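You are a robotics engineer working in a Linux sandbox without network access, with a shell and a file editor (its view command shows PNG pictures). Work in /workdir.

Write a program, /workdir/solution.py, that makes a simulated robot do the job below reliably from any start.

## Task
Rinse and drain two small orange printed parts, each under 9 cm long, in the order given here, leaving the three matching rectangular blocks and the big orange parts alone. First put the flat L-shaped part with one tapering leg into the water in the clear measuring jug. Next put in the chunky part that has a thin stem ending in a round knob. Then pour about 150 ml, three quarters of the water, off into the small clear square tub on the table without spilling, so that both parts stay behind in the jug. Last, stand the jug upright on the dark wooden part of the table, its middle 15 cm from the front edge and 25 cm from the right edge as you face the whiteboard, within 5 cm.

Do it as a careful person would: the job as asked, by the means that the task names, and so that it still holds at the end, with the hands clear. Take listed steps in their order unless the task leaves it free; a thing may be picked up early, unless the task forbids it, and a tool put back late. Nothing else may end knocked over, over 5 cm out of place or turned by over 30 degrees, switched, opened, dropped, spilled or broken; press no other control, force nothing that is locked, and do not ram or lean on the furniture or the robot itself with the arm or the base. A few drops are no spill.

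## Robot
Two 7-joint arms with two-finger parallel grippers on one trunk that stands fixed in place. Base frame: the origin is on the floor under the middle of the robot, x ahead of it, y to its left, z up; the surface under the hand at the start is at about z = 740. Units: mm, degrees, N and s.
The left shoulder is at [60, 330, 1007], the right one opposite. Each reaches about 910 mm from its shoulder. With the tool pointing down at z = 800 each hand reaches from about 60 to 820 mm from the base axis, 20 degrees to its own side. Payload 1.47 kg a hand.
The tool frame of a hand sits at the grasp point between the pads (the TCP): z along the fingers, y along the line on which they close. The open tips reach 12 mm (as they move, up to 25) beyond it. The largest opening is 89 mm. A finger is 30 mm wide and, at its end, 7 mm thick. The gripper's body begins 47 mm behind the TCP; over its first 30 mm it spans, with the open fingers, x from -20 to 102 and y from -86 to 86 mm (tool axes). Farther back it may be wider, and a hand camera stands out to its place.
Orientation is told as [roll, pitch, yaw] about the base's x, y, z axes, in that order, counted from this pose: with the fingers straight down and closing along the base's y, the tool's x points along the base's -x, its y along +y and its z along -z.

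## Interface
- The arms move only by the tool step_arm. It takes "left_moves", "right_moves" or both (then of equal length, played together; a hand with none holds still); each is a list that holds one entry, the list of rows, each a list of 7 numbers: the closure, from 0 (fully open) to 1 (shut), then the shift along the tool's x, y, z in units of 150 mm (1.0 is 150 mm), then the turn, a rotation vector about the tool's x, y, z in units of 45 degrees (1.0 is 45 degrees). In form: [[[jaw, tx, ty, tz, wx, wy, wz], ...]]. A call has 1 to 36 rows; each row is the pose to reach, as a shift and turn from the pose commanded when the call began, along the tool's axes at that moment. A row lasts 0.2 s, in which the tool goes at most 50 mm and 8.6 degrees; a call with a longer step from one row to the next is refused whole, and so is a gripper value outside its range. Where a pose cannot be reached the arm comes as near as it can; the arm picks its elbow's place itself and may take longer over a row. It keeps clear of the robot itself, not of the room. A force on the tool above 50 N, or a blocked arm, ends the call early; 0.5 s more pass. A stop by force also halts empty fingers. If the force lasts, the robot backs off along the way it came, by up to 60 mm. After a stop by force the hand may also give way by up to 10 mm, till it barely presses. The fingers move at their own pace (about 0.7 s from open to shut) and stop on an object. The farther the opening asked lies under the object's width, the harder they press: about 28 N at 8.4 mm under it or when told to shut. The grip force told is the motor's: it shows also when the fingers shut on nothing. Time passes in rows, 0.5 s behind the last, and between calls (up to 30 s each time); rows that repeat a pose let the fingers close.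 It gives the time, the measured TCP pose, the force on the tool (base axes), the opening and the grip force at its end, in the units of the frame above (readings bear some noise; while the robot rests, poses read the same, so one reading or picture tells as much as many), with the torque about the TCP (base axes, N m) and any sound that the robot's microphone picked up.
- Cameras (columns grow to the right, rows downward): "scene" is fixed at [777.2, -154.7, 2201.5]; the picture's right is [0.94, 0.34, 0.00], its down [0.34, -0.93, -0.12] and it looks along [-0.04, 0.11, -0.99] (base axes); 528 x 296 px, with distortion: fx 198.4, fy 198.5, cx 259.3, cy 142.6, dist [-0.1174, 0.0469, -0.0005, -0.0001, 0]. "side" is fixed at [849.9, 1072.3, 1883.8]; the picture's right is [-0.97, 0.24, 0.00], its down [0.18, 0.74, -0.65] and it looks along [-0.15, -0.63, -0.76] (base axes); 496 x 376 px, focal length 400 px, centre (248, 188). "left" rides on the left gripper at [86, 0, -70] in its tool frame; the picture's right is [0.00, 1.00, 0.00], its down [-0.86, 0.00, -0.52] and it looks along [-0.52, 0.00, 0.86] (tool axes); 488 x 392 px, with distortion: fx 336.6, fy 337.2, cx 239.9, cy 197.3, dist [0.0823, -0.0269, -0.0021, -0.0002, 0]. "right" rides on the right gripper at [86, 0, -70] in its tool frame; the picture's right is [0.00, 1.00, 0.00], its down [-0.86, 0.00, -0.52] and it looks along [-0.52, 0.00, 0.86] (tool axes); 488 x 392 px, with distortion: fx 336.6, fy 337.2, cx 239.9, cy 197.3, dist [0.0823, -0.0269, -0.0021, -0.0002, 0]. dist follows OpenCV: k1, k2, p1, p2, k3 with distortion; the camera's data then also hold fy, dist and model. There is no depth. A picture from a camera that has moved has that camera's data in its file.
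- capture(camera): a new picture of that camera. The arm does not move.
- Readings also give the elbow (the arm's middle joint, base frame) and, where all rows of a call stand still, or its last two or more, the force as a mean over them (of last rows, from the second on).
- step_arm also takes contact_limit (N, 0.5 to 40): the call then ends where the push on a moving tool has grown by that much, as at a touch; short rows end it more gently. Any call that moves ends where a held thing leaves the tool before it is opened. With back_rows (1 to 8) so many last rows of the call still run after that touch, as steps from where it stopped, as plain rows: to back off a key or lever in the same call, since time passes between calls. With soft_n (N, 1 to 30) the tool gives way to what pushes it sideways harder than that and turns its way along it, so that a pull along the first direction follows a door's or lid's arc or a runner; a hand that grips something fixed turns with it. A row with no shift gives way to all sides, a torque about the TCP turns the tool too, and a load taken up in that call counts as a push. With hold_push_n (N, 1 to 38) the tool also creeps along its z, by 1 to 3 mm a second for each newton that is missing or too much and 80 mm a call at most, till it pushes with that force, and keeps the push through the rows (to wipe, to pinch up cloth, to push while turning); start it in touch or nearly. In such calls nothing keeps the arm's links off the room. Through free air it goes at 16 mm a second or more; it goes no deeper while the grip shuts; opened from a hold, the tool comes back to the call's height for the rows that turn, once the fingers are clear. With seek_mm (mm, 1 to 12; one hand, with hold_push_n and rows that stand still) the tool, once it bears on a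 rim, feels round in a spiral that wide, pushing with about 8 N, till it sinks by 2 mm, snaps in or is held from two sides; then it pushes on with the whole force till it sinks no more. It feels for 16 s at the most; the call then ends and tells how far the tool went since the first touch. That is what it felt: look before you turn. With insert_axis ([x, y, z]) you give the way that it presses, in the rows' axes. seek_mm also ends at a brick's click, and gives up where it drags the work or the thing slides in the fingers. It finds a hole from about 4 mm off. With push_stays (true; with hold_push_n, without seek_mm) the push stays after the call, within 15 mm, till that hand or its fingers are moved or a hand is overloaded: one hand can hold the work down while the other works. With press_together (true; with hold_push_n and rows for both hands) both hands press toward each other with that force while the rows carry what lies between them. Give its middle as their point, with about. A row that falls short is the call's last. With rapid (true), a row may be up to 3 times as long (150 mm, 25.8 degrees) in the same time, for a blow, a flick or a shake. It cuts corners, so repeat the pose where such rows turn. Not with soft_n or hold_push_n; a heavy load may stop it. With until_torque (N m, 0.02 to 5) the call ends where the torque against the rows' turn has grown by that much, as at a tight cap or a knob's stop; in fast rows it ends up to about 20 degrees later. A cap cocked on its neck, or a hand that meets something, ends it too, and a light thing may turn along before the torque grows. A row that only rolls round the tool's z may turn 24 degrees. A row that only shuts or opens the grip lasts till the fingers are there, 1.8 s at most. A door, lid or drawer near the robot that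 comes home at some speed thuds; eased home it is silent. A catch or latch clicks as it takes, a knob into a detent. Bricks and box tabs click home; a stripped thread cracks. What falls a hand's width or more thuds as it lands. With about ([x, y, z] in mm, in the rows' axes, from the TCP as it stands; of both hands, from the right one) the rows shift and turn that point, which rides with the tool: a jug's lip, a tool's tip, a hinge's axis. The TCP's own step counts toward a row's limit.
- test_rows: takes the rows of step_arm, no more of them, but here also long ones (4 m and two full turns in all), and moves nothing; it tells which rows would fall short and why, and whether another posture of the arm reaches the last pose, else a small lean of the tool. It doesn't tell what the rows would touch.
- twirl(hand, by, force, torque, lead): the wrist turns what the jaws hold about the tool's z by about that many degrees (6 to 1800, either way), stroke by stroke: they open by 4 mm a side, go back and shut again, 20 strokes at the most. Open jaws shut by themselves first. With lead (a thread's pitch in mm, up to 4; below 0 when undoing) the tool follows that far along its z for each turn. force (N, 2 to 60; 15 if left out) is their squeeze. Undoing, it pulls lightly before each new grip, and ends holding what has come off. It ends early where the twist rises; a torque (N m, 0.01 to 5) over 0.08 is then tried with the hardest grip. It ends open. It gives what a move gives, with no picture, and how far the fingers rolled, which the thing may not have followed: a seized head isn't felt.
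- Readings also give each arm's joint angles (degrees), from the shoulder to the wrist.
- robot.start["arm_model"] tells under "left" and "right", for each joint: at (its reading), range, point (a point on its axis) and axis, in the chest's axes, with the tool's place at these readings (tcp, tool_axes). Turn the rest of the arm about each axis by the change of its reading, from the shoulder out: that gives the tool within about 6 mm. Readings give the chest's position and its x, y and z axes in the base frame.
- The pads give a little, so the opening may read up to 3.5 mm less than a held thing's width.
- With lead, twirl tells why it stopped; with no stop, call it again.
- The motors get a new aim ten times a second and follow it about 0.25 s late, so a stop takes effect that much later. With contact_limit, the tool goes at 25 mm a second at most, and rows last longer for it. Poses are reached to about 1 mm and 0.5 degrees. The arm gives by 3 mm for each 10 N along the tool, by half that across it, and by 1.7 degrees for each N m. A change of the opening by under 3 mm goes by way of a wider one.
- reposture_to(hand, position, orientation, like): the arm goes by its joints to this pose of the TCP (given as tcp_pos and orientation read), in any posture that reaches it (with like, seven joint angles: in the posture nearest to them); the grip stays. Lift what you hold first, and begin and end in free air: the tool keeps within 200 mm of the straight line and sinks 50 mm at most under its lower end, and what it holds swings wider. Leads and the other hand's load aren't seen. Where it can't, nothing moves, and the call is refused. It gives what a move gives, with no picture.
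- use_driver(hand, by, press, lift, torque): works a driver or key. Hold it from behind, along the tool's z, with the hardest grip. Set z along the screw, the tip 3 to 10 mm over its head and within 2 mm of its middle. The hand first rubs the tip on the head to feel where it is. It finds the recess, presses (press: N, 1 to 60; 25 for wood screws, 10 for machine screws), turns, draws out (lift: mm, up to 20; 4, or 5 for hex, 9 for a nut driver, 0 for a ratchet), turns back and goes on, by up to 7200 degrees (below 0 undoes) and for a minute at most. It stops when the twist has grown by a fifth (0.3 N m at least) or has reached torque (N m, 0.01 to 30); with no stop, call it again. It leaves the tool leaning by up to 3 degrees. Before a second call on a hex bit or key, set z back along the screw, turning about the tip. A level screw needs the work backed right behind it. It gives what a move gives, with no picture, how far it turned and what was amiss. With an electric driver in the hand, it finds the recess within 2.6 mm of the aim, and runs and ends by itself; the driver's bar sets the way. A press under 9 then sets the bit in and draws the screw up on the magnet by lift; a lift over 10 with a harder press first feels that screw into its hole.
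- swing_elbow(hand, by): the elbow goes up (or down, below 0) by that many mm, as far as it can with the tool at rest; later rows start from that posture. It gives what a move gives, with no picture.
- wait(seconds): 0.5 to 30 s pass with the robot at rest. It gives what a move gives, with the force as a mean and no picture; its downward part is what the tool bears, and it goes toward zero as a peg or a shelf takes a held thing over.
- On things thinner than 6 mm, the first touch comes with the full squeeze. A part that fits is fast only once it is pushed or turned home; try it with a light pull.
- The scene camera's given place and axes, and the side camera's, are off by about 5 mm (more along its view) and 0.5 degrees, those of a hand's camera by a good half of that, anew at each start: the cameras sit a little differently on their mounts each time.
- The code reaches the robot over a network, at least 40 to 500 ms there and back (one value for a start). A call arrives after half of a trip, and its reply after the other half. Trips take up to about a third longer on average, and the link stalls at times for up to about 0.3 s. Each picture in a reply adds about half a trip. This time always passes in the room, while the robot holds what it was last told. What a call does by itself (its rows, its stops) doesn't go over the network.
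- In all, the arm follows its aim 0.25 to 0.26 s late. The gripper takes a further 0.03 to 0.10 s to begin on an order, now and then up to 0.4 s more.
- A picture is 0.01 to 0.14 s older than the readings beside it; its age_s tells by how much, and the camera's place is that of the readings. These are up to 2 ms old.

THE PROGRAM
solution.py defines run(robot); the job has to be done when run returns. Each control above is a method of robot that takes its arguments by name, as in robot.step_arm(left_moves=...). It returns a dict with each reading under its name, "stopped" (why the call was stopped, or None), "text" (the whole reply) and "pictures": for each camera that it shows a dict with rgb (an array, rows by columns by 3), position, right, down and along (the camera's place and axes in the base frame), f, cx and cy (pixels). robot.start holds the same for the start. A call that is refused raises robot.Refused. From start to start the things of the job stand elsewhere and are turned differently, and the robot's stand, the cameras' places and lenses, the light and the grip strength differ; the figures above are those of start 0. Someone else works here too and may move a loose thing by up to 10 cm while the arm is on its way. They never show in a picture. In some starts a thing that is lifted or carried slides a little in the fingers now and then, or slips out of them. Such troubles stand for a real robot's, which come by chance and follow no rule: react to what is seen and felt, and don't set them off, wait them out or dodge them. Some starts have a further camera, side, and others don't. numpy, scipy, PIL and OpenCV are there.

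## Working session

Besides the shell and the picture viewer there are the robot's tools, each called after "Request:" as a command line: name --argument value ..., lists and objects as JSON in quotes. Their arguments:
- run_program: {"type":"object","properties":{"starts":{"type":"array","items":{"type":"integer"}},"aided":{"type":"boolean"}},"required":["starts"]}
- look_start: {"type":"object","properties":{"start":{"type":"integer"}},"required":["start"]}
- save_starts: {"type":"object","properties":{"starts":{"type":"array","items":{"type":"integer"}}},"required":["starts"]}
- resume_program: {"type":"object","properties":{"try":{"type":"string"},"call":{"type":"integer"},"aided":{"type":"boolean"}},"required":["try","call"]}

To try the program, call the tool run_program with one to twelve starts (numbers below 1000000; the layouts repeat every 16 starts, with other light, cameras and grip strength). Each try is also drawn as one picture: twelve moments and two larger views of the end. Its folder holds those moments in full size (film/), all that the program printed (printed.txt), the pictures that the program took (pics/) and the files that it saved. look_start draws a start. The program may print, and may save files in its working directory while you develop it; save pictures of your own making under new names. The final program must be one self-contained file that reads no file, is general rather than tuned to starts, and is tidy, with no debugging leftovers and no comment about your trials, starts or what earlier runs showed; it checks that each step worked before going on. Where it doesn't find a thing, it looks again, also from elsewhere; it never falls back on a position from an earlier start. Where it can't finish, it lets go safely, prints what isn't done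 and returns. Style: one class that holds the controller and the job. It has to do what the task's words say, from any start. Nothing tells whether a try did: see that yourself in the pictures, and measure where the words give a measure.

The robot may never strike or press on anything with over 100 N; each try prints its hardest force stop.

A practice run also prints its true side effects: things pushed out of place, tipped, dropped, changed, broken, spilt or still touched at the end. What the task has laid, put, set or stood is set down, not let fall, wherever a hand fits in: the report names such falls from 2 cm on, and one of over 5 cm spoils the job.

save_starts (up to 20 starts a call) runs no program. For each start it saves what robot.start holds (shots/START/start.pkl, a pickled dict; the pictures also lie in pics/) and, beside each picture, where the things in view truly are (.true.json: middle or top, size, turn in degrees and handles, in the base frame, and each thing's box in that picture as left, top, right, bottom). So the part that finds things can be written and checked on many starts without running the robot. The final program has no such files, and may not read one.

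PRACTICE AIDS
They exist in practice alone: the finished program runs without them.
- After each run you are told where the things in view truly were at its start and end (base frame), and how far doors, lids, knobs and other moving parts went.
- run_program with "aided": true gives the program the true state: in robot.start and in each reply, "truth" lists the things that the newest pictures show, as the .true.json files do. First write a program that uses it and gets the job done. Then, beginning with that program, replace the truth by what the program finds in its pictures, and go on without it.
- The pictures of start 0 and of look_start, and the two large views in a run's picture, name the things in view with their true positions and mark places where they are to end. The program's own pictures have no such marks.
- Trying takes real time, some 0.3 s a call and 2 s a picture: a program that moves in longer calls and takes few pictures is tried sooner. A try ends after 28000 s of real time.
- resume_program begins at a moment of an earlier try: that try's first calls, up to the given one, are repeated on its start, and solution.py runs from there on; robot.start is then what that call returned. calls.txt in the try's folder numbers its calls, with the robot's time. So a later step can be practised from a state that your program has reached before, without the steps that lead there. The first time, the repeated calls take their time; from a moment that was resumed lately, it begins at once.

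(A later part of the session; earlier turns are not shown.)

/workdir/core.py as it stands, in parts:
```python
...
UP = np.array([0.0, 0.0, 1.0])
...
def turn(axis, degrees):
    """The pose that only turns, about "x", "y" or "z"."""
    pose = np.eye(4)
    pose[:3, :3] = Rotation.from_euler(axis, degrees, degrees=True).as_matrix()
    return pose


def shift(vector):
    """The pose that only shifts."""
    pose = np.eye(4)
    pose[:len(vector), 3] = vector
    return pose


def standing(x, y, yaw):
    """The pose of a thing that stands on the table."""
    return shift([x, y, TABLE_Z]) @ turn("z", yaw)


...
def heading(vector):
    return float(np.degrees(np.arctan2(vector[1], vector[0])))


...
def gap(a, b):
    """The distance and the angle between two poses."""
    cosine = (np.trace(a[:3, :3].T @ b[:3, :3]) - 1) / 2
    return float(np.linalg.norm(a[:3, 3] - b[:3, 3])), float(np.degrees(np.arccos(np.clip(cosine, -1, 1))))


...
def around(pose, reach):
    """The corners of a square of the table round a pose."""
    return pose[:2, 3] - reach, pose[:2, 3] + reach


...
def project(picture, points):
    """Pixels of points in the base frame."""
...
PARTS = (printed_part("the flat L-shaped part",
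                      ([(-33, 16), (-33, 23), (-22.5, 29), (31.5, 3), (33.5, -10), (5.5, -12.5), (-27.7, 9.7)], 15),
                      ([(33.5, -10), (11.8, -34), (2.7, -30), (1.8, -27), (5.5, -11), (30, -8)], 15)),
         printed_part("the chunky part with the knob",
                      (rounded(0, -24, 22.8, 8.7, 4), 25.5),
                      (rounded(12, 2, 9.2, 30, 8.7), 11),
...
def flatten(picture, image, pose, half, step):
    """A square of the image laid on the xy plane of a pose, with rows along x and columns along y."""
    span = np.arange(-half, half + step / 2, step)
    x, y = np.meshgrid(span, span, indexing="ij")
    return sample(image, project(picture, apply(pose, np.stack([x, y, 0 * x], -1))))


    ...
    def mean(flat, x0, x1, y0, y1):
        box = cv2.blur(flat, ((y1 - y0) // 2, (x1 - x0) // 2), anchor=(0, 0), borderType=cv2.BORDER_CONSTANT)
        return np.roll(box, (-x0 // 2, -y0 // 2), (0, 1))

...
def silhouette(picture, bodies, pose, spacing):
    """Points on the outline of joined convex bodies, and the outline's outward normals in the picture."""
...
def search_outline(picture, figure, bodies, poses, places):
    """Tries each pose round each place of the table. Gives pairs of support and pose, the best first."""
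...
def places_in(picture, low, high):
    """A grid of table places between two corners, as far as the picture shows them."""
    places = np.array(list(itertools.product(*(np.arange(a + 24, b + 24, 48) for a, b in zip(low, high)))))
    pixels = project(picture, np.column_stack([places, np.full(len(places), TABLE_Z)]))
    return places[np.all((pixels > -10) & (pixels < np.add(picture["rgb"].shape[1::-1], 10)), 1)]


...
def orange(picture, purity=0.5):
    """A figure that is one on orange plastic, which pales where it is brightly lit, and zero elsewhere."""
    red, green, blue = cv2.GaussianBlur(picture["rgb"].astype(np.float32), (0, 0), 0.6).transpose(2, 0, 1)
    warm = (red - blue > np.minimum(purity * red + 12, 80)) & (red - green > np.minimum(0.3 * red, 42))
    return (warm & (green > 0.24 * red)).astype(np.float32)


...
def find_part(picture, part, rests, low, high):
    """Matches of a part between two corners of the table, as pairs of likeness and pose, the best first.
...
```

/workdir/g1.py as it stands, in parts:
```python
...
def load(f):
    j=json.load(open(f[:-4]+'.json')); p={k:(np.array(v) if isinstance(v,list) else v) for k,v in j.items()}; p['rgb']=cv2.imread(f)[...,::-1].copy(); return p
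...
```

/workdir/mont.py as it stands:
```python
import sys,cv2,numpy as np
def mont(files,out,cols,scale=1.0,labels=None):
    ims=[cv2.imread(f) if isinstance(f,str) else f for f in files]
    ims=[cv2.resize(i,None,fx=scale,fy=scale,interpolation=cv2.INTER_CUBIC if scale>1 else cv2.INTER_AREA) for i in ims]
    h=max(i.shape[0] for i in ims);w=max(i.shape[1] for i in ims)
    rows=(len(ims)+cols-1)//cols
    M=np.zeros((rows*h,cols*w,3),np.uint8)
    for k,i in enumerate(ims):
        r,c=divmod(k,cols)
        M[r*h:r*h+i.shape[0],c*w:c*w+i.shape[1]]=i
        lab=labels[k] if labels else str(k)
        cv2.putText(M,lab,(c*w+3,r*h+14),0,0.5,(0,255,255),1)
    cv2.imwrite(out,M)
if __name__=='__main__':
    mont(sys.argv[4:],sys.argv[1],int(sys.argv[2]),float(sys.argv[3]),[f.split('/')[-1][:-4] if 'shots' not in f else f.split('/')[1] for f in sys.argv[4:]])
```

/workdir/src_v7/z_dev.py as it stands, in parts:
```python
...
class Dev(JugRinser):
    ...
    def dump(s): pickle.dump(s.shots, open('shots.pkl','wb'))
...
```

View /workdir/runs/032_start87/film.png

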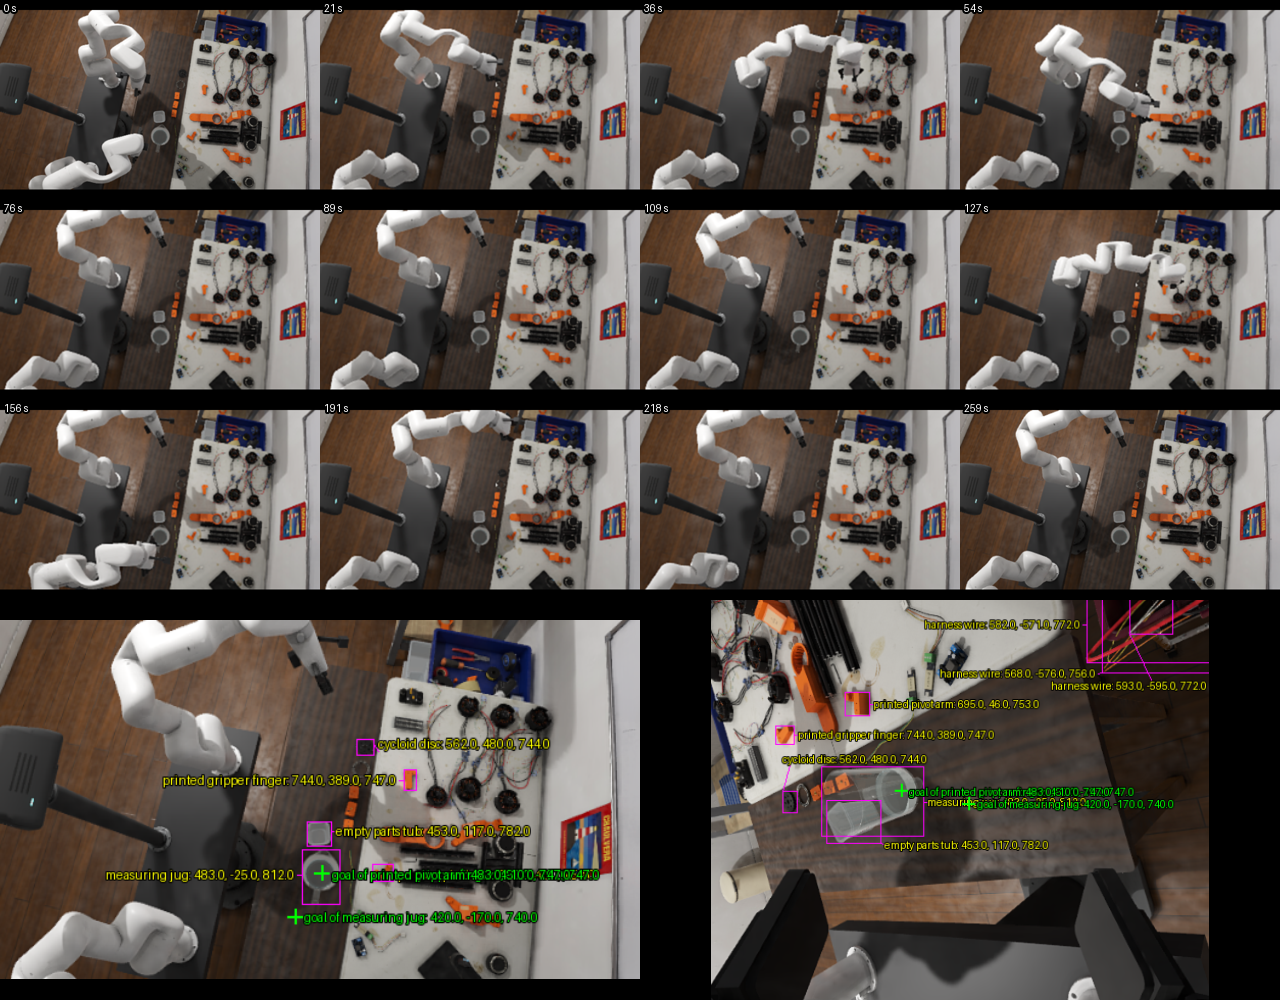

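```bash
cd /workdir && ls runs/032_start87 runs/032_start87/pics | head -150; cat runs/032_start87/calls.txt | cut -c1-150 | head -120; cat show.py; cat g1.py; cat data.py
```

```text
runs/032_start87:
calls.txt
film
film.png
pics
printed.txt
solution.py

runs/032_start87/pics:
000_left.json
000_left.png
000_right.json
000_right.png
000_scene.json
000_scene.png
000_side.json
000_side.png
004_left.json
004_left.png
006_left.json
006_left.png
009_left.json
009_left.png
011_left.json
011_left.png
014_left.json
014_left.png
020_left.json
020_left.png
024_left.json
024_left.png
028_right.json
028_right.png
032_left.json
032_left.png
034_left.json
034_left.png
038_right.json
038_right.png
042_left.json
042_left.png
046_right.json
046_right.png
050_left.json
050_left.png
054_right.json
054_right.png
058_left.json
058_left.png
062_right.json
062_right.png
066_left.json
066_left.png
071_left.json
071_left.png
074_left.json
074_left.png
077_left.json
077_left.png
080_right.json
080_right.png
084_left.json
084_left.png
087_right.json
087_right.png
091_left.json
091_left.png
095_right.json
095_right.png
098_left.json
098_left.png
102_right.json
102_right.png
105_left.json
105_left.png
108_left.json
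108_left.png
111_right.json
111_right.png
115_left.json
115_left.png
118_right.json
118_right.png
122_left.json
122_left.png
125_right.json
125_right.png
129_left.json
129_left.png
132_right.json
132_right.png
136_left.json
136_left.png
1 3.2 s reposture_to
2 7.3 s reposture_to
3 7.6 s capture
4 11.2 s reposture_to
5 11.5 s capture
6 14.5 s reposture_to
7 14.8 s capture
8 17.5 s reposture_to
9 17.8 s capture
10 21.1 s step_arm
11 21.4 s capture
12 26.8 s reposture_to
13 31.6 s step_arm
14 36.4 s step_arm
15 36.7 s capture
16 39.6 s step_arm
17 41.6 s reposture_to
18 41.9 s capture
19 45.6 s reposture_to
20 48.3 s reposture_to
21 48.6 s capture
22 52.0 s reposture_to
23 54.4 s reposture_to
24 54.7 s capture
25 58.5 s reposture_to
26 58.8 s capture
27 62.2 s step_arm
28 65.2 s step_arm
29 65.5 s capture
30 68.9 s step_arm
31 71.5 s reposture_to
32 71.8 s capture
33 76.2 s step_arm
34 79.5 s step_arm
35 79.8 s capture
36 82.4 s reposture_to
37 85.1 s step_arm
38 85.4 s capture
39 88.6 s step_arm
40 91.2 s step_arm
41 91.5 s capture
42 94.7 s step_arm
43 96.9 s reposture_to
44 97.2 s capture
45 100.8 s step_arm
46 103.5 s reposture_to
47 103.8 s capture
48 108.7 s reposture_to
49 111.0 s reposture_to
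50 111.3 s capture
51 118.9 s step_arm
52 126.8 s step_arm
53 127.1 s capture
54 129.8 s step_arm
55 132.7 s step_arm
56 133.0 s capture
57 137.6 s reposture_to
58 137.9 s capture
59 141.4 s step_arm
60 144.2 s step_arm
61 144.5 s capture
62 147.9 s step_arm
63 149.7 s reposture_to
64 150.0 s capture
65 153.7 s step_arm
66 155.6 s reposture_to
67 155.9 s capture
68 159.8 s step_arm
69 162.6 s step_arm
70 162.9 s capture
71 166.2 s step_arm
72 169.0 s step_arm
73 169.3 s capture
74 172.5 s step_arm
75 174.5 s reposture_to
76 174.8 s capture
77 178.4 s step_arm
78 180.8 s reposture_to
79 181.1 s capture
80 184.4 s reposture_to
81 186.7 s reposture_to
82 187.0 s capture
83 190.8 s reposture_to
84 191.1 s capture
85 195.3 s step_arm
86 198.2 s step_arm
87 198.5 s capture
88 202.5 s step_arm
89 205.1 s reposture_to
90 205.4 s capture
91 210.9 s step_arm
92 212.8 s reposture_to
93 213.2 s capture
94 218.1 s step_arm
95 220.9 s step_arm
96 221.2 s capture
97 225.8 s step_arm
98 228.5 s step_arm
99 228.8 s capture
100 232.9 s step_arm
101 235.0 s reposture_to
102 235.3 s capture
103 241.6 s step_arm
104 244.0 s reposture_to
105 244.3 s capture
106 249.3 s reposture_to
107 252.4 s reposture_to
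108 252.7 s capture
109 258.5 s reposture_to
import sys,pickle,cv2
from mont import mont
S=pickle.load(open(sys.argv[1]+'/shots.pkl','rb'))
cols=int(sys.argv[2]); sc=float(sys.argv[3]); idx=[int(i) for i in sys.argv[4:]] or range(len(S))
mont([S[i]['rgb'][...,::-1].copy() for i in idx],'v/s.png',cols,sc,[f"{i} {S[i].get('tag','')}" for i in idx])
import sys,json,cv2,numpy as np,glob
sys.path.insert(0,'/workdir')
import core as S
def load(f):
    j=json.load(open(f[:-4]+'.json')); p={k:(np.array(v) if isinstance(v,list) else v) for k,v in j.items()}; p['rgb']=cv2.imread(f)[...,::-1].copy(); return p
def tool_of(p):
    R=np.column_stack([p['right'],p['down'],p['along']])@S.CAMERA_AXES; R=S.Rotation.from_matrix(R).as_matrix()
    T=np.eye(4); T[:3,:3]=R; T[:3,3]=p['position']-R@S.CAMERA_PLACE; return T
if __name__=='__main__':
    tiles=[]
    for a in sys.argv[1:]:
        run,idx=a.split(':')
        for i in idx.split(','):
            f=glob.glob(f'runs/{run}/pics/{int(i):03d}_*.png')[0]; p=load(f); T=tool_of(p)
            g0=S.tool_pose((-69,0,124),180,-8); sup,g=S.find_grip(p,T,g0); jug=T@np.linalg.inv(g)
            print(f,'tool',T[:3,3].round(),'sup %.2f grip (%.0f %.0f lean %.0f) slide %.0f tilt %.0f az %.0f'%(sup,g[0,3],g[2,3],np.degrees(np.arctan2(g[0,2],-g[2,2])),S.slide(g,g0),S.tilt_of(jug),S.heading(jug[:3,1])-90))
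            im=p['rgb'][...,::-1].copy()
            for u in S.project(p,S.silhouette(p,S.JUG['bodies'],jug,12)[0]): cv2.circle(im,tuple(int(x) for x in u),1,(0,255,0),-1)
            tiles.append(im)
    while len(tiles)%3: tiles.append(0*tiles[0])
    cv2.imwrite('v/s.png',np.vstack([np.hstack(tiles[i:i+3]) for i in range(0,len(tiles),3)]))
import pickle,glob,json,time,sys
from mont import mont
exec(open('/workdir/src/a_head.py').read()); exec(open('/workdir/src/b_cam.py').read())
np.set_printoptions(precision=1,suppress=True,linewidth=170)
def survey_data():
    D={}
    for f in glob.glob('/workdir/runs/009_*/shots.pkl')+glob.glob('/workdir/runs/010_*/shots.pkl'):
        s=int(f.split('start')[1].split('/')[0]); S=pickle.load(open(f,'rb')); d={p['tag']:p for p in S}
        T={t['name']:t for t in S[0]['truth']}
        def P(n,dy=0): t=T[n]; return standing(*t['centre'][:2],t['yaw']+dy)
        d['true']=dict(jug=P('measuring jug',180)@shift([15,0,0]),tub=P('empty parts tub'),L=P('printed gripper finger'),T=P('printed pivot arm'),table=np.array(T['work table']['top']))
        D[s]=d
    return dict(sorted(D.items()))
def rect(pic,pose,z,r,s,grid=10):
    xs=np.arange(-r,r,1/s); X,Y=np.meshgrid(xs,-xs); P=apply(pose,np.stack([X,Y,0*X+z],-1))
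    uv=project(pic,P).astype(np.float32); im=cv2.remap(pic['rgb'][...,::-1].copy(),uv[...,0],uv[...,1],cv2.INTER_CUBIC)
    if grid:
      for x in range(-(r//grid)*grid,r,grid):
        for y in range(-(r//grid)*grid,r,grid): cv2.circle(im,(int((x+r)*s),int((r-y)*s)),2 if x==0 or y==0 else 1,(255,0,0),-1)
    return im
```

```bash
cd /workdir && cat > u1.py <<'EOF'
import sys,glob,cv2,numpy as np
from g1 import load
import core as S
run=sys.argv[1]; x,y=float(sys.argv[2]),float(sys.argv[3]); k=int(sys.argv[4]); part=S.PARTS[k]
tiles=[]
for i in sys.argv[5].split(','):
    f=glob.glob(f'runs/{run}/pics/{int(i):03d}_*.png')[0]; p=load(f)
    near=S.standing(x,y,0)
    m=S.find_part(p,part,part['rests'][:1],*S.around(near,100))
    print(f,p['position'].round(),[(round(a,3),b[:2,3].round().tolist(),round(S.heading(b[:3,0]))) for a,b in m[:3]])
    u=S.project(p,near[:3,3]).astype(int); r=int(60*p['f']/np.linalg.norm(near[:3,3]-p['position']))
    im=p['rgb'][...,::-1].copy(); mask=(S.orange(p)*255).astype(np.uint8)
    M=np.array([[150/r,0,150-u[0]*150/r],[0,150/r,150-u[1]*150/r]])
    a=cv2.warpAffine(im,M,(300,300),flags=cv2.INTER_NEAREST); b=cv2.cvtColor(cv2.warpAffine(mask,M,(300,300),flags=cv2.INTER_NEAREST),cv2.COLOR_GRAY2BGR)
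    if m:
        for q in S.project(p,S.silhouette(p,part['bodies'],m[0][1],3)[0]): cv2.circle(b,tuple(int(v) for v in M@[*q,1]),1,(0,255,0),-1)
    tiles.append(np.vstack([cv2.resize(im,(300,241)),a,b]))
cv2.imwrite('v/s.png',np.hstack(tiles))
EOF
python3 u1.py 032_start87 744 389 0 14,20,24,66,71
```

```text
runs/032_start87/pics/014_left.png [ 520.  340. 1230.] [(np.float64(0.806), [743.0, 391.0], 131), (np.float64(0.805), [743.0, 391.0], 131), (np.float64(0.805), [743.0, 391.0], 131)]
runs/032_start87/pics/020_left.png [751. 386. 960.] [(np.float64(0.666), [739.0, 388.0], 133), (np.float64(0.581), [734.0, 390.0], 114), (np.float64(0.521), [733.0, 377.0], -45)]
runs/032_start87/pics/024_left.png [ 779.  371. 1141.] [(np.float64(0.703), [742.0, 389.0], 133), (np.float64(0.697), [742.0, 389.0], 132), (np.float64(0.589), [736.0, 373.0], -43)]
runs/032_start87/pics/066_left.png [ 621.  130. 1280.] [(np.float64(0.849), [742.0, 396.0], 131), (np.float64(0.848), [742.0, 396.0], 131), (np.float64(0.63), [737.0, 383.0], -43)]
runs/032_start87/pics/071_left.png [724. 470. 937.] [(np.float64(0.786), [742.0, 395.0], 131), (np.float64(0.784), [742.0, 395.0], 131), (np.float64(0.778), [742.0, 396.0], 130)]
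```

View /workdir/v/s.png

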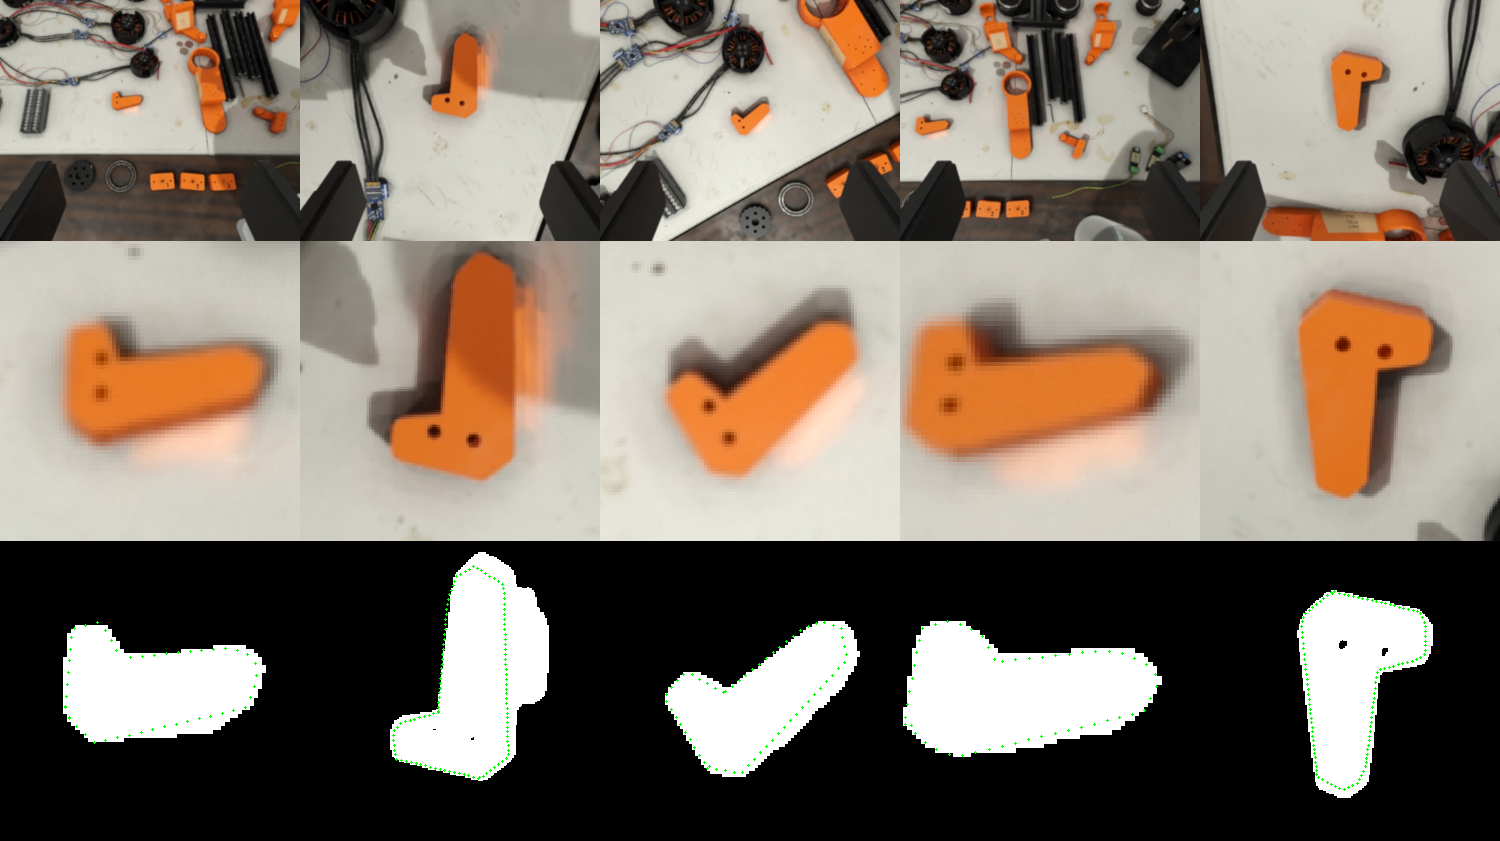

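Request:
save_starts --starts '[69,70,71,72,73,74,75,76,77,78,79,80,81,82,83,84,85,86,87,88]'

```text
shots/69: start.pkl, pics/000_scene.true.json, pics/000_right.true.json, pics/000_left.true.json, pics/000_side.true.json
shots/70: start.pkl, pics/000_scene.true.json, pics/000_right.true.json, pics/000_left.true.json, pics/000_side.true.json
shots/71: start.pkl, pics/000_scene.true.json, pics/000_right.true.json, pics/000_left.true.json, pics/000_side.true.json
shots/72: start.pkl, pics/000_scene.true.json, pics/000_right.true.json, pics/000_left.true.json, pics/000_side.true.json
shots/73: start.pkl, pics/000_scene.true.json, pics/000_right.true.json, pics/000_left.true.json, pics/000_side.true.json
shots/74: start.pkl, pics/000_scene.true.json, pics/000_right.true.json, pics/000_left.true.json, pics/000_side.true.json
shots/75: start.pkl, pics/000_scene.true.json, pics/000_right.true.json, pics/000_left.true.json, pics/000_side.true.json
shots/76: start.pkl, pics/000_scene.true.json, pics/000_right.true.json, pics/000_left.true.json, pics/000_side.true.json
shots/77: start.pkl, pics/000_scene.true.json, pics/000_right.true.json, pics/000_left.true.json, pics/000_side.true.json
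shots/78: start.pkl, pics/000_scene.true.json, pics/000_right.true.json, pics/000_left.true.json, pics/000_side.true.json
shots/79: start.pkl, pics/000_scene.true.json, pics/000_right.true.json, pics/000_left.true.json, pics/000_side.true.json
shots/80: start.pkl, pics/000_scene.true.json, pics/000_right.true.json, pics/000_left.true.json, pics/000_side.true.json
shots/81: start.pkl, pics/000_scene.true.json, pics/000_right.true.json, pics/000_left.true.json, pics/000_side.true.json
shots/82: start.pkl, pics/000_scene.true.json, pics/000_right.true.json, pics/000_left.true.json, pics/000_side.true.json
shots/83: start.pkl, pics/000_scene.true.json, pics/000_right.true.json, pics/000_left.true.json, pics/000_side.true.json
shots/84: start.pkl, pics/000_scene.true.json, pics/000_right.true.json, pics/000_left.true.json, pics/000_side.true.json
shots/85: start.pkl, pics/000_scene.true.json, pics/000_right.true.json, pics/000_left.true.json, pics/000_side.true.json
shots/86: start.pkl, pics/000_scene.true.json, pics/000_right.true.json, pics/000_left.true.json, pics/000_side.true.json
shots/87: start.pkl, pics/000_scene.true.json, pics/000_right.true.json, pics/000_left.true.json, pics/000_side.true.json
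shots/88: start.pkl, pics/000_scene.true.json, pics/000_right.true.json, pics/000_left.true.json, pics/000_side.true.json
```

Request:
save_starts --starts '[89,90,91,92]'

```text
shots/89: start.pkl, pics/000_scene.true.json, pics/000_right.true.json, pics/000_left.true.json, pics/000_side.true.json
shots/90: start.pkl, pics/000_scene.true.json, pics/000_right.true.json, pics/000_left.true.json, pics/000_side.true.json
shots/91: start.pkl, pics/000_scene.true.json, pics/000_right.true.json, pics/000_left.true.json, pics/000_side.true.json
shots/92: start.pkl, pics/000_scene.true.json, pics/000_right.true.json, pics/000_left.true.json, pics/000_side.true.json
```

```bash
cd /workdir && grep -l find_part *.py; ls runs | sed 's/_start.*//' | sort | uniq -c | tr '\n' ' '; ls runs/*/shots.pkl | sed 's/_start.*//' | sort | uniq -c | tr '\n' ' '; ls -d runs/*/pics | wc -l; ls shots; ls -t *.py | head -20
```

```text
core.py
final_025.py
final_026.py
final_030.py
final_032.py
mock.py
p5.py
p6.py
r6.py
r7.py
r8.py
solution.py
u1.py
      1 002       1 003       1 004       1 005       1 006       1 007       1 008       4 009      12 010       8 011       8 012       3 013       5 014       1 015       4 016       6 017       8 018       8 019       2 020       2 021       2 022       2 023       8 024      12 025      12 026       1 027       8 028      10 029      12 030       1 031      12 032       1 runs/002       1 runs/003       1 runs/004       1 runs/006       1 runs/008       4 runs/009      12 runs/010       8 runs/011       8 runs/012       3 runs/013       5 runs/014       1 runs/015       4 runs/016       6 runs/017       7 runs/018       7 runs/019       2 runs/020       2 runs/021       2 runs/022       2 runs/023       7 runs/024       7 runs/028      10 runs/029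       1 runs/031 13
0
1
10
11
12
13
14
15
2
3
4
5
6
69
7
70
71
72
73
74
75
76
77
78
79
8
80
81
82
83
84
85
86
87
88
89
9
90
91
92
u1.py
final_032.py
j4.py
j3.py
solution.py
core.py
j2.py
j1.py
ex14.py
final_030.py
mock.py
s9.py
s8.py
s7.py
s6.py
k1.py
s5.py
final_026.py
g1.py
h3.py
```

```bash
cd /workdir && cat r8.py; echo -----; cat r7.py; echo ----; ls -d runs/*/pics; cat shots/87/pics/000_scene.true.json | head -c 1500; echo; python3 - <<'EOF'
import json,glob
for s in list(range(0,16))+list(range(69,93)):
    T={}
    for f in glob.glob(f'shots/{s}/pics/*.true.json'):
        j=json.load(open(f)); j=j if isinstance(j,list) else j.get('things',j.get('truth'))
        for t in j: T[t['name']]=t
    print(s,[T[n].get('size') if n in T else None for n in ('printed gripper finger','printed pivot arm','measuring jug','empty parts tub')])
EOF
```

```text
import pickle,sys,glob,numpy as np,cv2,core
from core import *
from multiprocessing import Pool
NAMES=['printed gripper finger','printed pivot arm']
def job(a):
    r,i,k,allr=a
    s=pickle.load(open(r+'/shots.pkl','rb'))[i]
    t=[t for t in s['truth'] if t['name']==NAMES[k]]
    m=find_part(s,PARTS[k],PARTS[k]['rests'][:None if allr else 1],*TABLE_AREA)
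    near=standing(*t[0]['centre'][:2],0) if t else standing(9999,0,0)
    good=[x for x in m if apart(x[1],near)<25]; bad=[x for x in m if apart(x[1],near)>=25]
    return (r[5:].replace('_start','/'),i,'LT'[k],allr,good[0][0] if good else (0 if t else -1),bad[0][0] if bad else 0,bad[0][1][:3,3].round() if bad else '')
if __name__=='__main__':
    jobs=[]
    for r in sorted(glob.glob('runs/01[3-4]_*')+glob.glob('runs/018_*')):
        L=open(r+'/log.txt').read().split('\n'); last=None; seen=set()
        for l in L:
            w=l.split()
            if len(w)>2 and w[1]=='look': last=int(w[2])
            if len(w)>2 and w[1]=='find':
                k=int('chunky' in l)
                if k not in seen: seen.add(k); jobs.append((r,last,k,False))
    for i in range(7,16): jobs+= [('runs/018_start29',i,0,i%2==1),('runs/018_start27',i+1,1,i%2==0)]
    with Pool(2) as p: rows=p.map(job,jobs,1)
    print(' ; '.join('%s %d %s%s %.2f|%.2f%s'%(r[0],r[1],r[2],'*' if r[3] else '',r[4],r[5],r[6] if r[5]>0.72 else '') for r in rows))
-----
import pickle,sys,glob,numpy as np,cv2,core
from core import *
from multiprocessing import Pool
NAMES=['printed gripper finger','printed pivot arm']
def orange2(picture, purity=0.5):
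    red, green, blue = cv2.GaussianBlur(picture["rgb"].astype(np.float32), (0, 0), 0.6).transpose(2, 0, 1)
    return ((red - blue > np.minimum(purity * red + 12, 80)) & (red - green > np.minimum(0.3 * red, 42)) & (green > 0.24 * red)).astype(np.float32)
old=core.orange
def iou(pic,mask,part,pose):
    m=np.zeros(mask.shape,np.uint8)
    for b in part['bodies']: cv2.fillConvexPoly(m,cv2.convexHull(project(pic,apply(pose,b)).round().astype(np.int32)),1)
    r=max(2,int(6*pic['f']/np.linalg.norm(pose[:3,3]-pic['position']))); near=cv2.dilate(m,np.ones((2*r+1,2*r+1),np.uint8))
    a=(mask>0)&(near>0); return (a&(m>0)).sum()/max(1,(a|(m>0)).sum())
def job(r):
    out=[]
    try: S=pickle.load(open(r+'/shots.pkl','rb'))
    except Exception: return out
    n=0
    for i,s in enumerate(S):
        if s['tag']!='pick' or not s['truth']: continue
        for k,nm in enumerate(NAMES):
            for t in s['truth']:
                if t['name']==nm and t['centre'][2]<756 and np.linalg.norm(np.array(t['centre'][:2])-np.array(s['readings'][s['cam']+'_tcp_pos'][:2]))<130 and n<3:
                    n+=1; near=standing(*t['centre'][:2],t['yaw']); row=[r[5:],i,'LT'[k]]
                    for f in (old,orange2):
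                        core.orange=f
                        m=find_part(s,PARTS[k],PARTS[k]['rests'][:1],*around(near,50))
                        row.append('%.2f iou %.2f d %2.0f %3.0f'%(m[0][0],iou(s,f(s),PARTS[k],m[0][1]),apart(m[0][1],near),wrap(heading(m[0][1][:3,0])-t['yaw'])) if m else '--')
                    w=find_part(s,PARTS[1-k],PARTS[1-k]['rests'],*around(near,30))
                    row.append('wrong %.2f iou %.2f'%(w[0][0],iou(s,orange2(s),PARTS[1-k],w[0][1])) if w else '')
                    out.append(row)
    return out
if __name__=='__main__':
    with Pool(2) as p:
        rows=[x for o in p.map(job,sorted(glob.glob('runs/01[3-4]_*')+glob.glob('runs/018_*'))) for x in o]
    for r in rows: print(*r,sep=' | ')
----
runs/031_start74/pics
runs/032_start81/pics
runs/032_start82/pics
runs/032_start83/pics
runs/032_start84/pics
runs/032_start85/pics
runs/032_start86/pics
runs/032_start87/pics
runs/032_start88/pics
runs/032_start89/pics
runs/032_start90/pics
runs/032_start91/pics
runs/032_start92/pics
{"time_s": 0.0, "things": [{"name": "printed gripper finger", "centre": [744.0, 389.0, 747.0], "size": [68.0, 64.0, 15.0], "yaw": 132.0, "tilt": 0, "foot_top_z": [740.0, 755.0], "box": [333, 123, 343, 140]}, {"name": "measuring jug", "centre": [483.0, -25.0, 812.0], "size": [173.0, 120.0, 145.0], "yaw": -90.0, "tilt": 0, "foot_top_z": [740.0, 885.0], "handles": [[483.0, -105.0, 820.0]], "box": [249, 189, 280, 234]}, {"name": "printed pivot arm", "centre": [695.0, 46.0, 753.0], "size": [46.0, 65.0, 26.0], "yaw": -23.0, "tilt": 0, "foot_top_z": [740.0, 766.0], "box": [307, 201, 324, 215]}, {"name": "empty parts tub", "centre": [453.0, 117.0, 782.0], "size": [70.0, 70.0, 85.0], "yaw": -75.0, "tilt": 0, "foot_top_z": [740.0, 825.0], "box": [253, 166, 273, 186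]}, {"name": "work table", "top": [762.0, 190.0, 740.0], "size": [1180.0, 935.0], "yaw": -90.0}]}
0 [[68.0, 64.0, 15.0], [46.0, 65.0, 26.0], [173.0, 120.0, 145.0], [70.0, 70.0, 85.0]]
1 [[68.0, 64.0, 15.0], [46.0, 65.0, 26.0], [173.0, 120.0, 145.0], [70.0, 70.0, 85.0]]
2 [[68.0, 64.0, 15.0], [46.0, 65.0, 26.0], [173.0, 120.0, 145.0], [70.0, 70.0, 85.0]]
3 [[68.0, 64.0, 15.0], [46.0, 65.0, 26.0], [173.0, 120.0, 145.0], [70.0, 70.0, 85.0]]
4 [[68.0, 64.0, 15.0], [46.0, 65.0, 26.0], [173.0, 120.0, 145.0], [70.0, 70.0, 85.0]]
5 [[68.0, 64.0, 15.0], [46.0, 65.0, 26.0], [173.0, 120.0, 145.0], [70.0, 70.0, 85.0]]
6 [[68.0, 64.0, 15.0], [46.0, 65.0, 26.0], [173.0, 120.0, 145.0], [70.0, 70.0, 85.0]]
7 [[68.0, 64.0, 15.0], [46.0, 65.0, 26.0], [173.0, 120.0, 145.0], [70.0, 70.0, 85.0]]
8 [[68.0, 64.0, 15.0], [46.0, 65.0, 26.0], [173.0, 120.0, 145.0], [70.0, 70.0, 85.0]]
9 [[68.0, 64.0, 15.0], [46.0, 65.0, 26.0], [173.0, 120.0, 145.0], [70.0, 70.0, 85.0]]
10 [[68.0, 64.0, 15.0], [46.0, 65.0, 26.0], [173.0, 120.0, 145.0], [70.0, 70.0, 85.0]]
11 [[68.0, 64.0, 15.0], [46.0, 65.0, 26.0], [173.0, 120.0, 145.0], [70.0, 70.0, 85.0]]
12 [[68.0, 64.0, 15.0], [46.0, 65.0, 26.0], [173.0, 120.0, 145.0], [70.0, 70.0, 85.0]]
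13 [[68.0, 64.0, 15.0], [46.0, 65.0, 26.0], [173.0, 120.0, 145.0], [70.0, 70.0, 85.0]]
14 [[68.0, 64.0, 15.0], [46.0, 65.0, 26.0], [173.0, 120.0, 145.0], [70.0, 70.0, 85.0]]
15 [[68.0, 64.0, 15.0], [46.0, 65.0, 26.0], [173.0, 120.0, 145.0], [70.0, 70.0, 85.0]]
69 [[68.0, 64.0, 15.0], [46.0, 65.0, 26.0], [173.0, 120.0, 145.0], [70.0, 70.0, 85.0]]
70 [[68.0, 64.0, 15.0], [46.0, 65.0, 26.0], [173.0, 120.0, 145.0], [70.0, 70.0, 85.0]]
71 [[68.0, 64.0, 15.0], [46.0, 65.0, 26.0], [173.0, 120.0, 145.0], [70.0, 70.0, 85.0]]
72 [[68.0, 64.0, 15.0], [46.0, 65.0, 26.0], [173.0, 120.0, 145.0], [70.0, 70.0, 85.0]]
73 [[68.0, 64.0, 15.0], [46.0, 65.0, 26.0], [173.0, 120.0, 145.0], [70.0, 70.0, 85.0]]
74 [[68.0, 64.0, 15.0], [46.0, 65.0, 26.0], [173.0, 120.0, 145.0], [70.0, 70.0, 85.0]]
75 [[68.0, 64.0, 15.0], [46.0, 65.0, 26.0], [173.0, 120.0, 145.0], [70.0, 70.0, 85.0]]
76 [[68.0, 64.0, 15.0], [46.0, 65.0, 26.0], [173.0, 120.0, 145.0], [70.0, 70.0, 85.0]]
77 [[68.0, 64.0, 15.0], [46.0, 65.0, 26.0], [173.0, 120.0, 145.0], [70.0, 70.0, 85.0]]
78 [[68.0, 64.0, 15.0], [46.0, 65.0, 26.0], [173.0, 120.0, 145.0], [70.0, 70.0, 85.0]]
79 [[68.0, 64.0, 15.0], [46.0, 65.0, 26.0], [173.0, 120.0, 145.0], [70.0, 70.0, 85.0]]
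80 [[68.0, 64.0, 15.0], [46.0, 65.0, 26.0], [173.0, 120.0, 145.0], [70.0, 70.0, 85.0]]
81 [[68.0, 64.0, 15.0], [46.0, 65.0, 26.0], [173.0, 120.0, 145.0], [70.0, 70.0, 85.0]]
82 [[68.0, 64.0, 15.0], [46.0, 65.0, 26.0], [173.0, 120.0, 145.0], [70.0, 70.0, 85.0]]
83 [[68.0, 64.0, 15.0], [46.0, 65.0, 26.0], [173.0, 120.0, 145.0], [70.0, 70.0, 85.0]]
84 [[68.0, 64.0, 15.0], [46.0, 65.0, 26.0], [173.0, 120.0, 145.0], [70.0, 70.0, 85.0]]
85 [[68.0, 64.0, 15.0], [46.0, 65.0, 26.0], [173.0, 120.0, 145.0], [70.0, 70.0, 85.0]]
86 [[68.0, 64.0, 15.0], [46.0, 65.0, 26.0], [173.0, 120.0, 145.0], [70.0, 70.0, 85.0]]
87 [[68.0, 64.0, 15.0], [46.0, 65.0, 26.0], [173.0, 120.0, 145.0], [70.0, 70.0, 85.0]]
88 [[68.0, 64.0, 15.0], [46.0, 65.0, 26.0], [173.0, 120.0, 145.0], [70.0, 70.0, 85.0]]
89 [[68.0, 64.0, 15.0], [46.0, 65.0, 26.0], [173.0, 120.0, 145.0], [70.0, 70.0, 85.0]]
90 [[68.0, 64.0, 15.0], [46.0, 65.0, 26.0], [173.0, 120.0, 145.0], [70.0, 70.0, 85.0]]
91 [[68.0, 64.0, 15.0], [46.0, 65.0, 26.0], [173.0, 120.0, 145.0], [70.0, 70.0, 85.0]]
92 [[68.0, 64.0, 15.0], [46.0, 65.0, 26.0], [173.0, 120.0, 145.0], [70.0, 70.0, 85.0]]
```

```bash
cd /workdir && cat > u2.py <<'EOF'
# data set of pictures for the part matcher, with candidate poses from the coarse search
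import pickle,sys,glob,json,numpy as np,cv2,core
from core import *
from g1 import load
from multiprocessing import Pool
NAMES=['printed gripper finger','printed pivot arm']
KEYS=('rgb','position','right','down','along','f','fy','cx','cy','dist')
def candidates(p,part,rests,low,high):
    mask,bodies=orange(p),part['bodies']
    places=[pl for pl in places_in(p,low,high) if flatten(p,mask,standing(*pl,0)@shift(10*UP),24,4).mean()>0.08]
    poses=[turn('z',y)@r for r in rests for y in range(0,360,12)]
    tried=[]
    for _,pose in search_outline(p,0.3*mask,bodies,poses,places)[:60]:
        if len(tried)<4+len(rests) and all(d>12 or a>30 for d,a in (gap(pose,q) for q in tried)): tried.append(pose)
    return tried
items=[]
for r in sorted(glob.glob('runs/0*/shots.pkl')):
    try: S=pickle.load(open(r,'rb'))
    except Exception: continue
    tags={}
    for i,s in enumerate(S):
        tags[s.get('tag')]=tags.get(s.get('tag'),0)+1
    if r[5:8] in ('029','024','019') and r.endswith('9/shots.pkl'): print(r,tags,bool(S[0].get('truth')))
    for i,s in enumerate(S):
        if not s.get('truth') or s.get('cam') not in ('left','right'): continue
        T={t['name']:t for t in s['truth']}
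        for k,nm in enumerate(NAMES):
            t=T.get(nm)
            if not t or t['foot_top_z'][0]>741.5: continue
            if 'measuring jug' in T and np.linalg.norm(np.subtract(t['centre'][:2],T['measuring jug']['centre'][:2]))<70: continue
            u=project(s,np.array(t['centre'])+[[40,40,0],[-40,-40,0],[40,-40,0],[-40,40,0]])
            if u.min()<0 or u[:,0].max()>488 or u[:,1].max()>270: continue
            d=np.linalg.norm(np.array(t['centre'])-s['position'])
            if d>640: continue
            items.append(dict(name=f"{r[5:].split('/')[0]}:{i}",k=k,true=t,dist=d,pic={q:s[q] for q in KEYS if q in s}))
print(len(items))
for s in range(81,93):
    T={}
    for f in glob.glob(f'shots/{s}/pics/*.true.json'):
        for t in json.load(open(f))['things']: T[t['name']]=t
    for f in sorted(glob.glob(f'runs/032_start{s}/pics/*t.png')):
        p=load(f)
        for k,nm in enumerate(NAMES):
            t=T[nm]; u=project(p,np.array(t['centre'])+[[40,40,0],[-40,-40,0],[40,-40,0],[-40,40,0]])
            d=np.linalg.norm(np.array(t['centre'])-p['position'])
            if u.min()<0 or u[:,0].max()>488 or u[:,1].max()>270 or d>640: continue
            if flatten(p,orange(p),standing(*t['centre'][:2],0)@shift(10*UP),24,2).mean()<0.25: continue
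            items.append(dict(name=f"032_start{s}:{f.split('/')[-1][:3]}",k=k,true=t,dist=d,pic={q:p[q] for q in KEYS if q in p}))
print(len(items))
# at most a few pictures of each part per start number and range
keep=[];cnt={}
for it in items[::-1]:
    key=(it['name'].split(':')[0].split('start')[-1],it['k'],it['dist']<330,it['true']['tilt']>5)
    cnt[key]=cnt.get(key,0)+1
    if cnt[key]<=(4 if key[0]=='87' or key[3] else 2): keep.append(it)
print(len(keep),len({k[0] for k in cnt}),sum(it['dist']<330 for it in keep),sum(it['true']['tilt']>5 for it in keep))
pickle.dump(keep[::-1],open('parts_set.pkl','wb'))
EOF
time python3 u2.py
```

```text
runs/019_start29/shots.pkl {'views': 6, 'look_down': 7, 'pick': 2, 'jug_is_still_there': 5, 'watch_tub': 3, 'take_jug': 1, 'check_grip': 3, 'sight_tub': 2, 'poured': 2, 'leave': 1} True
runs/024_start39/shots.pkl {'views': 6, 'look_down': 10, 'pick': 3, '<genexpr>': 5, 'watch_tub': 3, 'take_jug': 1, 'check_grip': 7, 'sight_tub': 3, 'poured': 2, 'leave': 1} True
537
633
331 55 144 6
real	0m10.728s
user	0m4.977s
sys	0m2.327s
```

View /workdir/runs/032_start89/film.png

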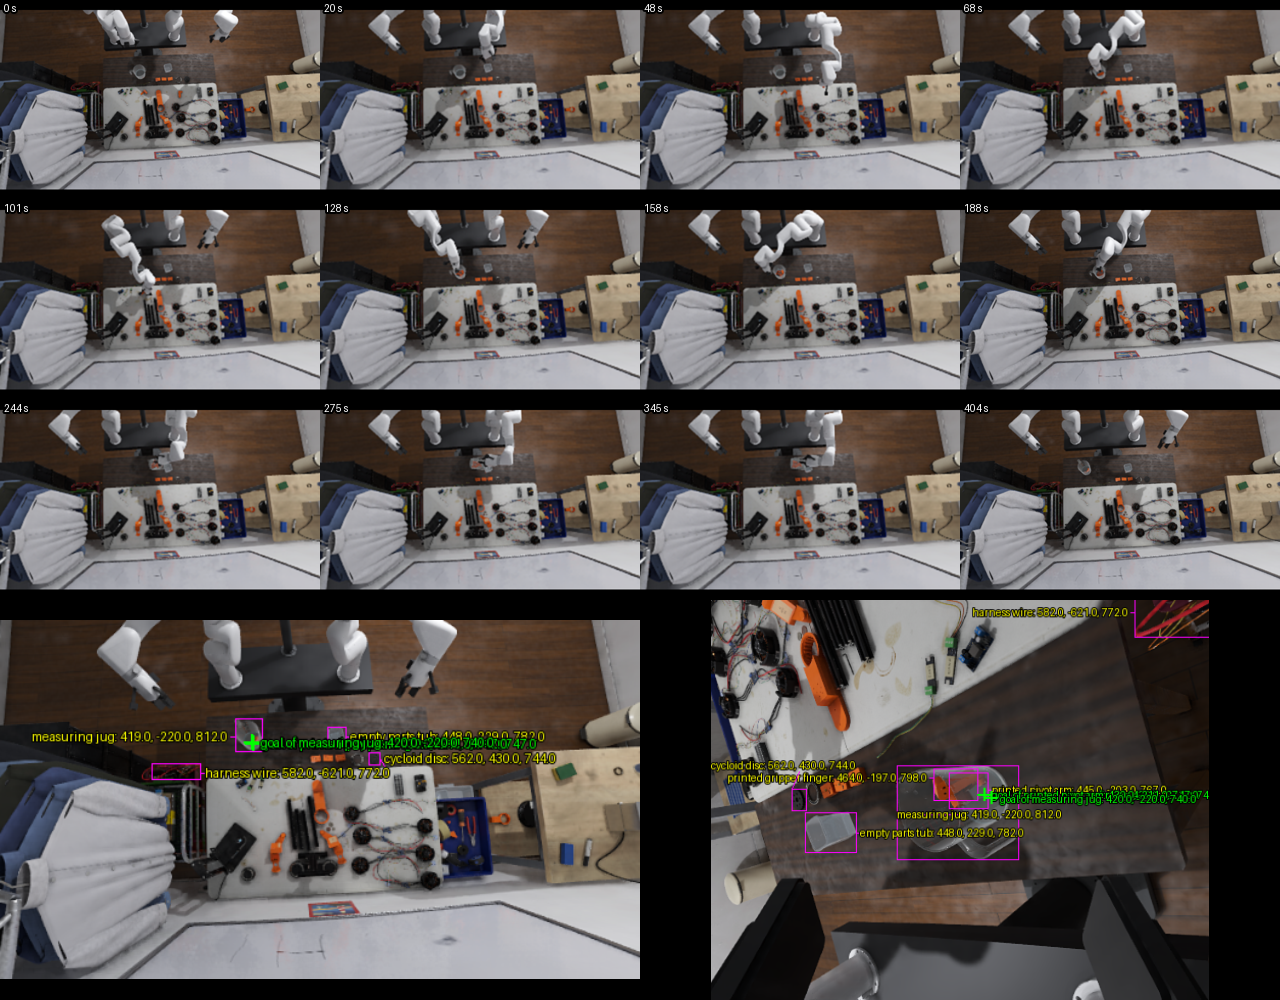

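```bash
cd /workdir && sed -n 60,150p runs/032_start89/calls.txt | awk '{printf "%s:%s:%s ",$1,$2,$4}'; echo; ls runs/032_start89/pics/*.png | sed 's/.*\///' | tr '\n' ' '; cat runs/032_start89/pics/000_left.json
```

```text
60:140.6:capture 61:144.4:step_arm 62:144.6:capture 63:149.2:reposture_to 64:149.3:capture 65:149.7:capture 66:150.0:capture 67:152.3:reposture_to 68:157.9:step_arm 69:158.1:capture 70:160.2:step_arm 71:164.5:step_arm 72:165.9:step_arm 73:166.1:capture 74:169.0:step_arm 75:171.1:wait 76:173.9:step_arm 77:175.4:step_arm 78:177.8:step_arm 79:178.9:step_arm 80:181.9:step_arm 81:182.0:capture 82:185.1:step_arm 83:185.3:capture 84:187.4:capture 85:187.8:capture 86:188.1:capture 87:190.4:step_arm 88:195.0:step_arm 89:195.2:capture 90:197.3:step_arm 91:201.3:step_arm 92:203.1:step_arm 93:203.2:capture 94:206.4:step_arm 95:208.5:wait 96:211.0:step_arm 97:211.1:capture 98:211.6:capture 99:212.0:capture 100:212.5:capture 101:216.4:step_arm 102:216.6:capture 103:217.7:capture 104:218.2:capture 105:222.8:step_arm 106:243.5:wait 107:243.7:capture 108:244.2:capture 109:244.7:capture 110:250.6:step_arm 111:255.7:step_arm 112:258.3:wait 113:271.0:wait 114:271.1:capture 115:275.0:step_arm 116:277.7:wait 117:290.3:wait 118:290.5:capture 119:293.5:step_arm 120:296.2:wait 121:308.8:wait 122:309.0:capture 123:312.1:step_arm 124:314.7:wait 125:327.4:wait 126:327.5:capture 127:330.2:step_arm 128:332.8:wait 129:345.5:wait 130:345.6:capture 131:348.4:step_arm 132:351.0:wait 133:363.7:wait 134:370.3:step_arm 135:374.1:step_arm 136:374.2:capture 137:379.3:step_arm 138:379.5:capture 139:382.4:step_arm 140:382.5:capture 141:386.4:step_arm 142:387.6:step_arm 143:390.1:step_arm 144:391.1:step_arm 145:393.1:step_arm 146:396.0:step_arm 147:396.2:capture 148:400.9:step_arm 149:401.0:capture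 150:403.6:reposture_to 
000_left.png 000_right.png 000_scene.png 000_side.png 005_left.png 008_left.png 010_left.png 013_left.png 015_left.png 020_left.png 031_left.png 034_left.png 041_left.png 045_right.png 051_right.png 061_right.png 064_right.png 071_right.png 074_right.png 076_right.png 078_right.png 081_right.png 083_right.png 084_scene.png 085_side.png 089_left.png 093_left.png 103_left.png 105_left.png 106_right.png 107_scene.png 108_side.png 111_left.png 116_left.png 120_right.png 121_scene.png 122_side.png 123_left.png 125_left.png 126_right.png 127_scene.png 131_right.png 132_scene.png 133_left.png 139_left.png 145_left.png 150_left.png 155_left.png 160_left.png 167_left.png 169_left.png 171_left.png 179_left.png 181_left.png {"position": [248.7, 620.3, 1204.7], "right": [-0.0003, 1.0, 0.0008], "down": [0.8562, -0.0001, 0.5167], "along": [0.5167, 0.0008, -0.8562], "f": 336.6, "cx": 239.9, "cy": 197.3, "fy": 337.2, "dist": [0.0823, -0.0269, -0.0021, -0.0002, 0], "model": "radial", "age_s": 0.046}
```

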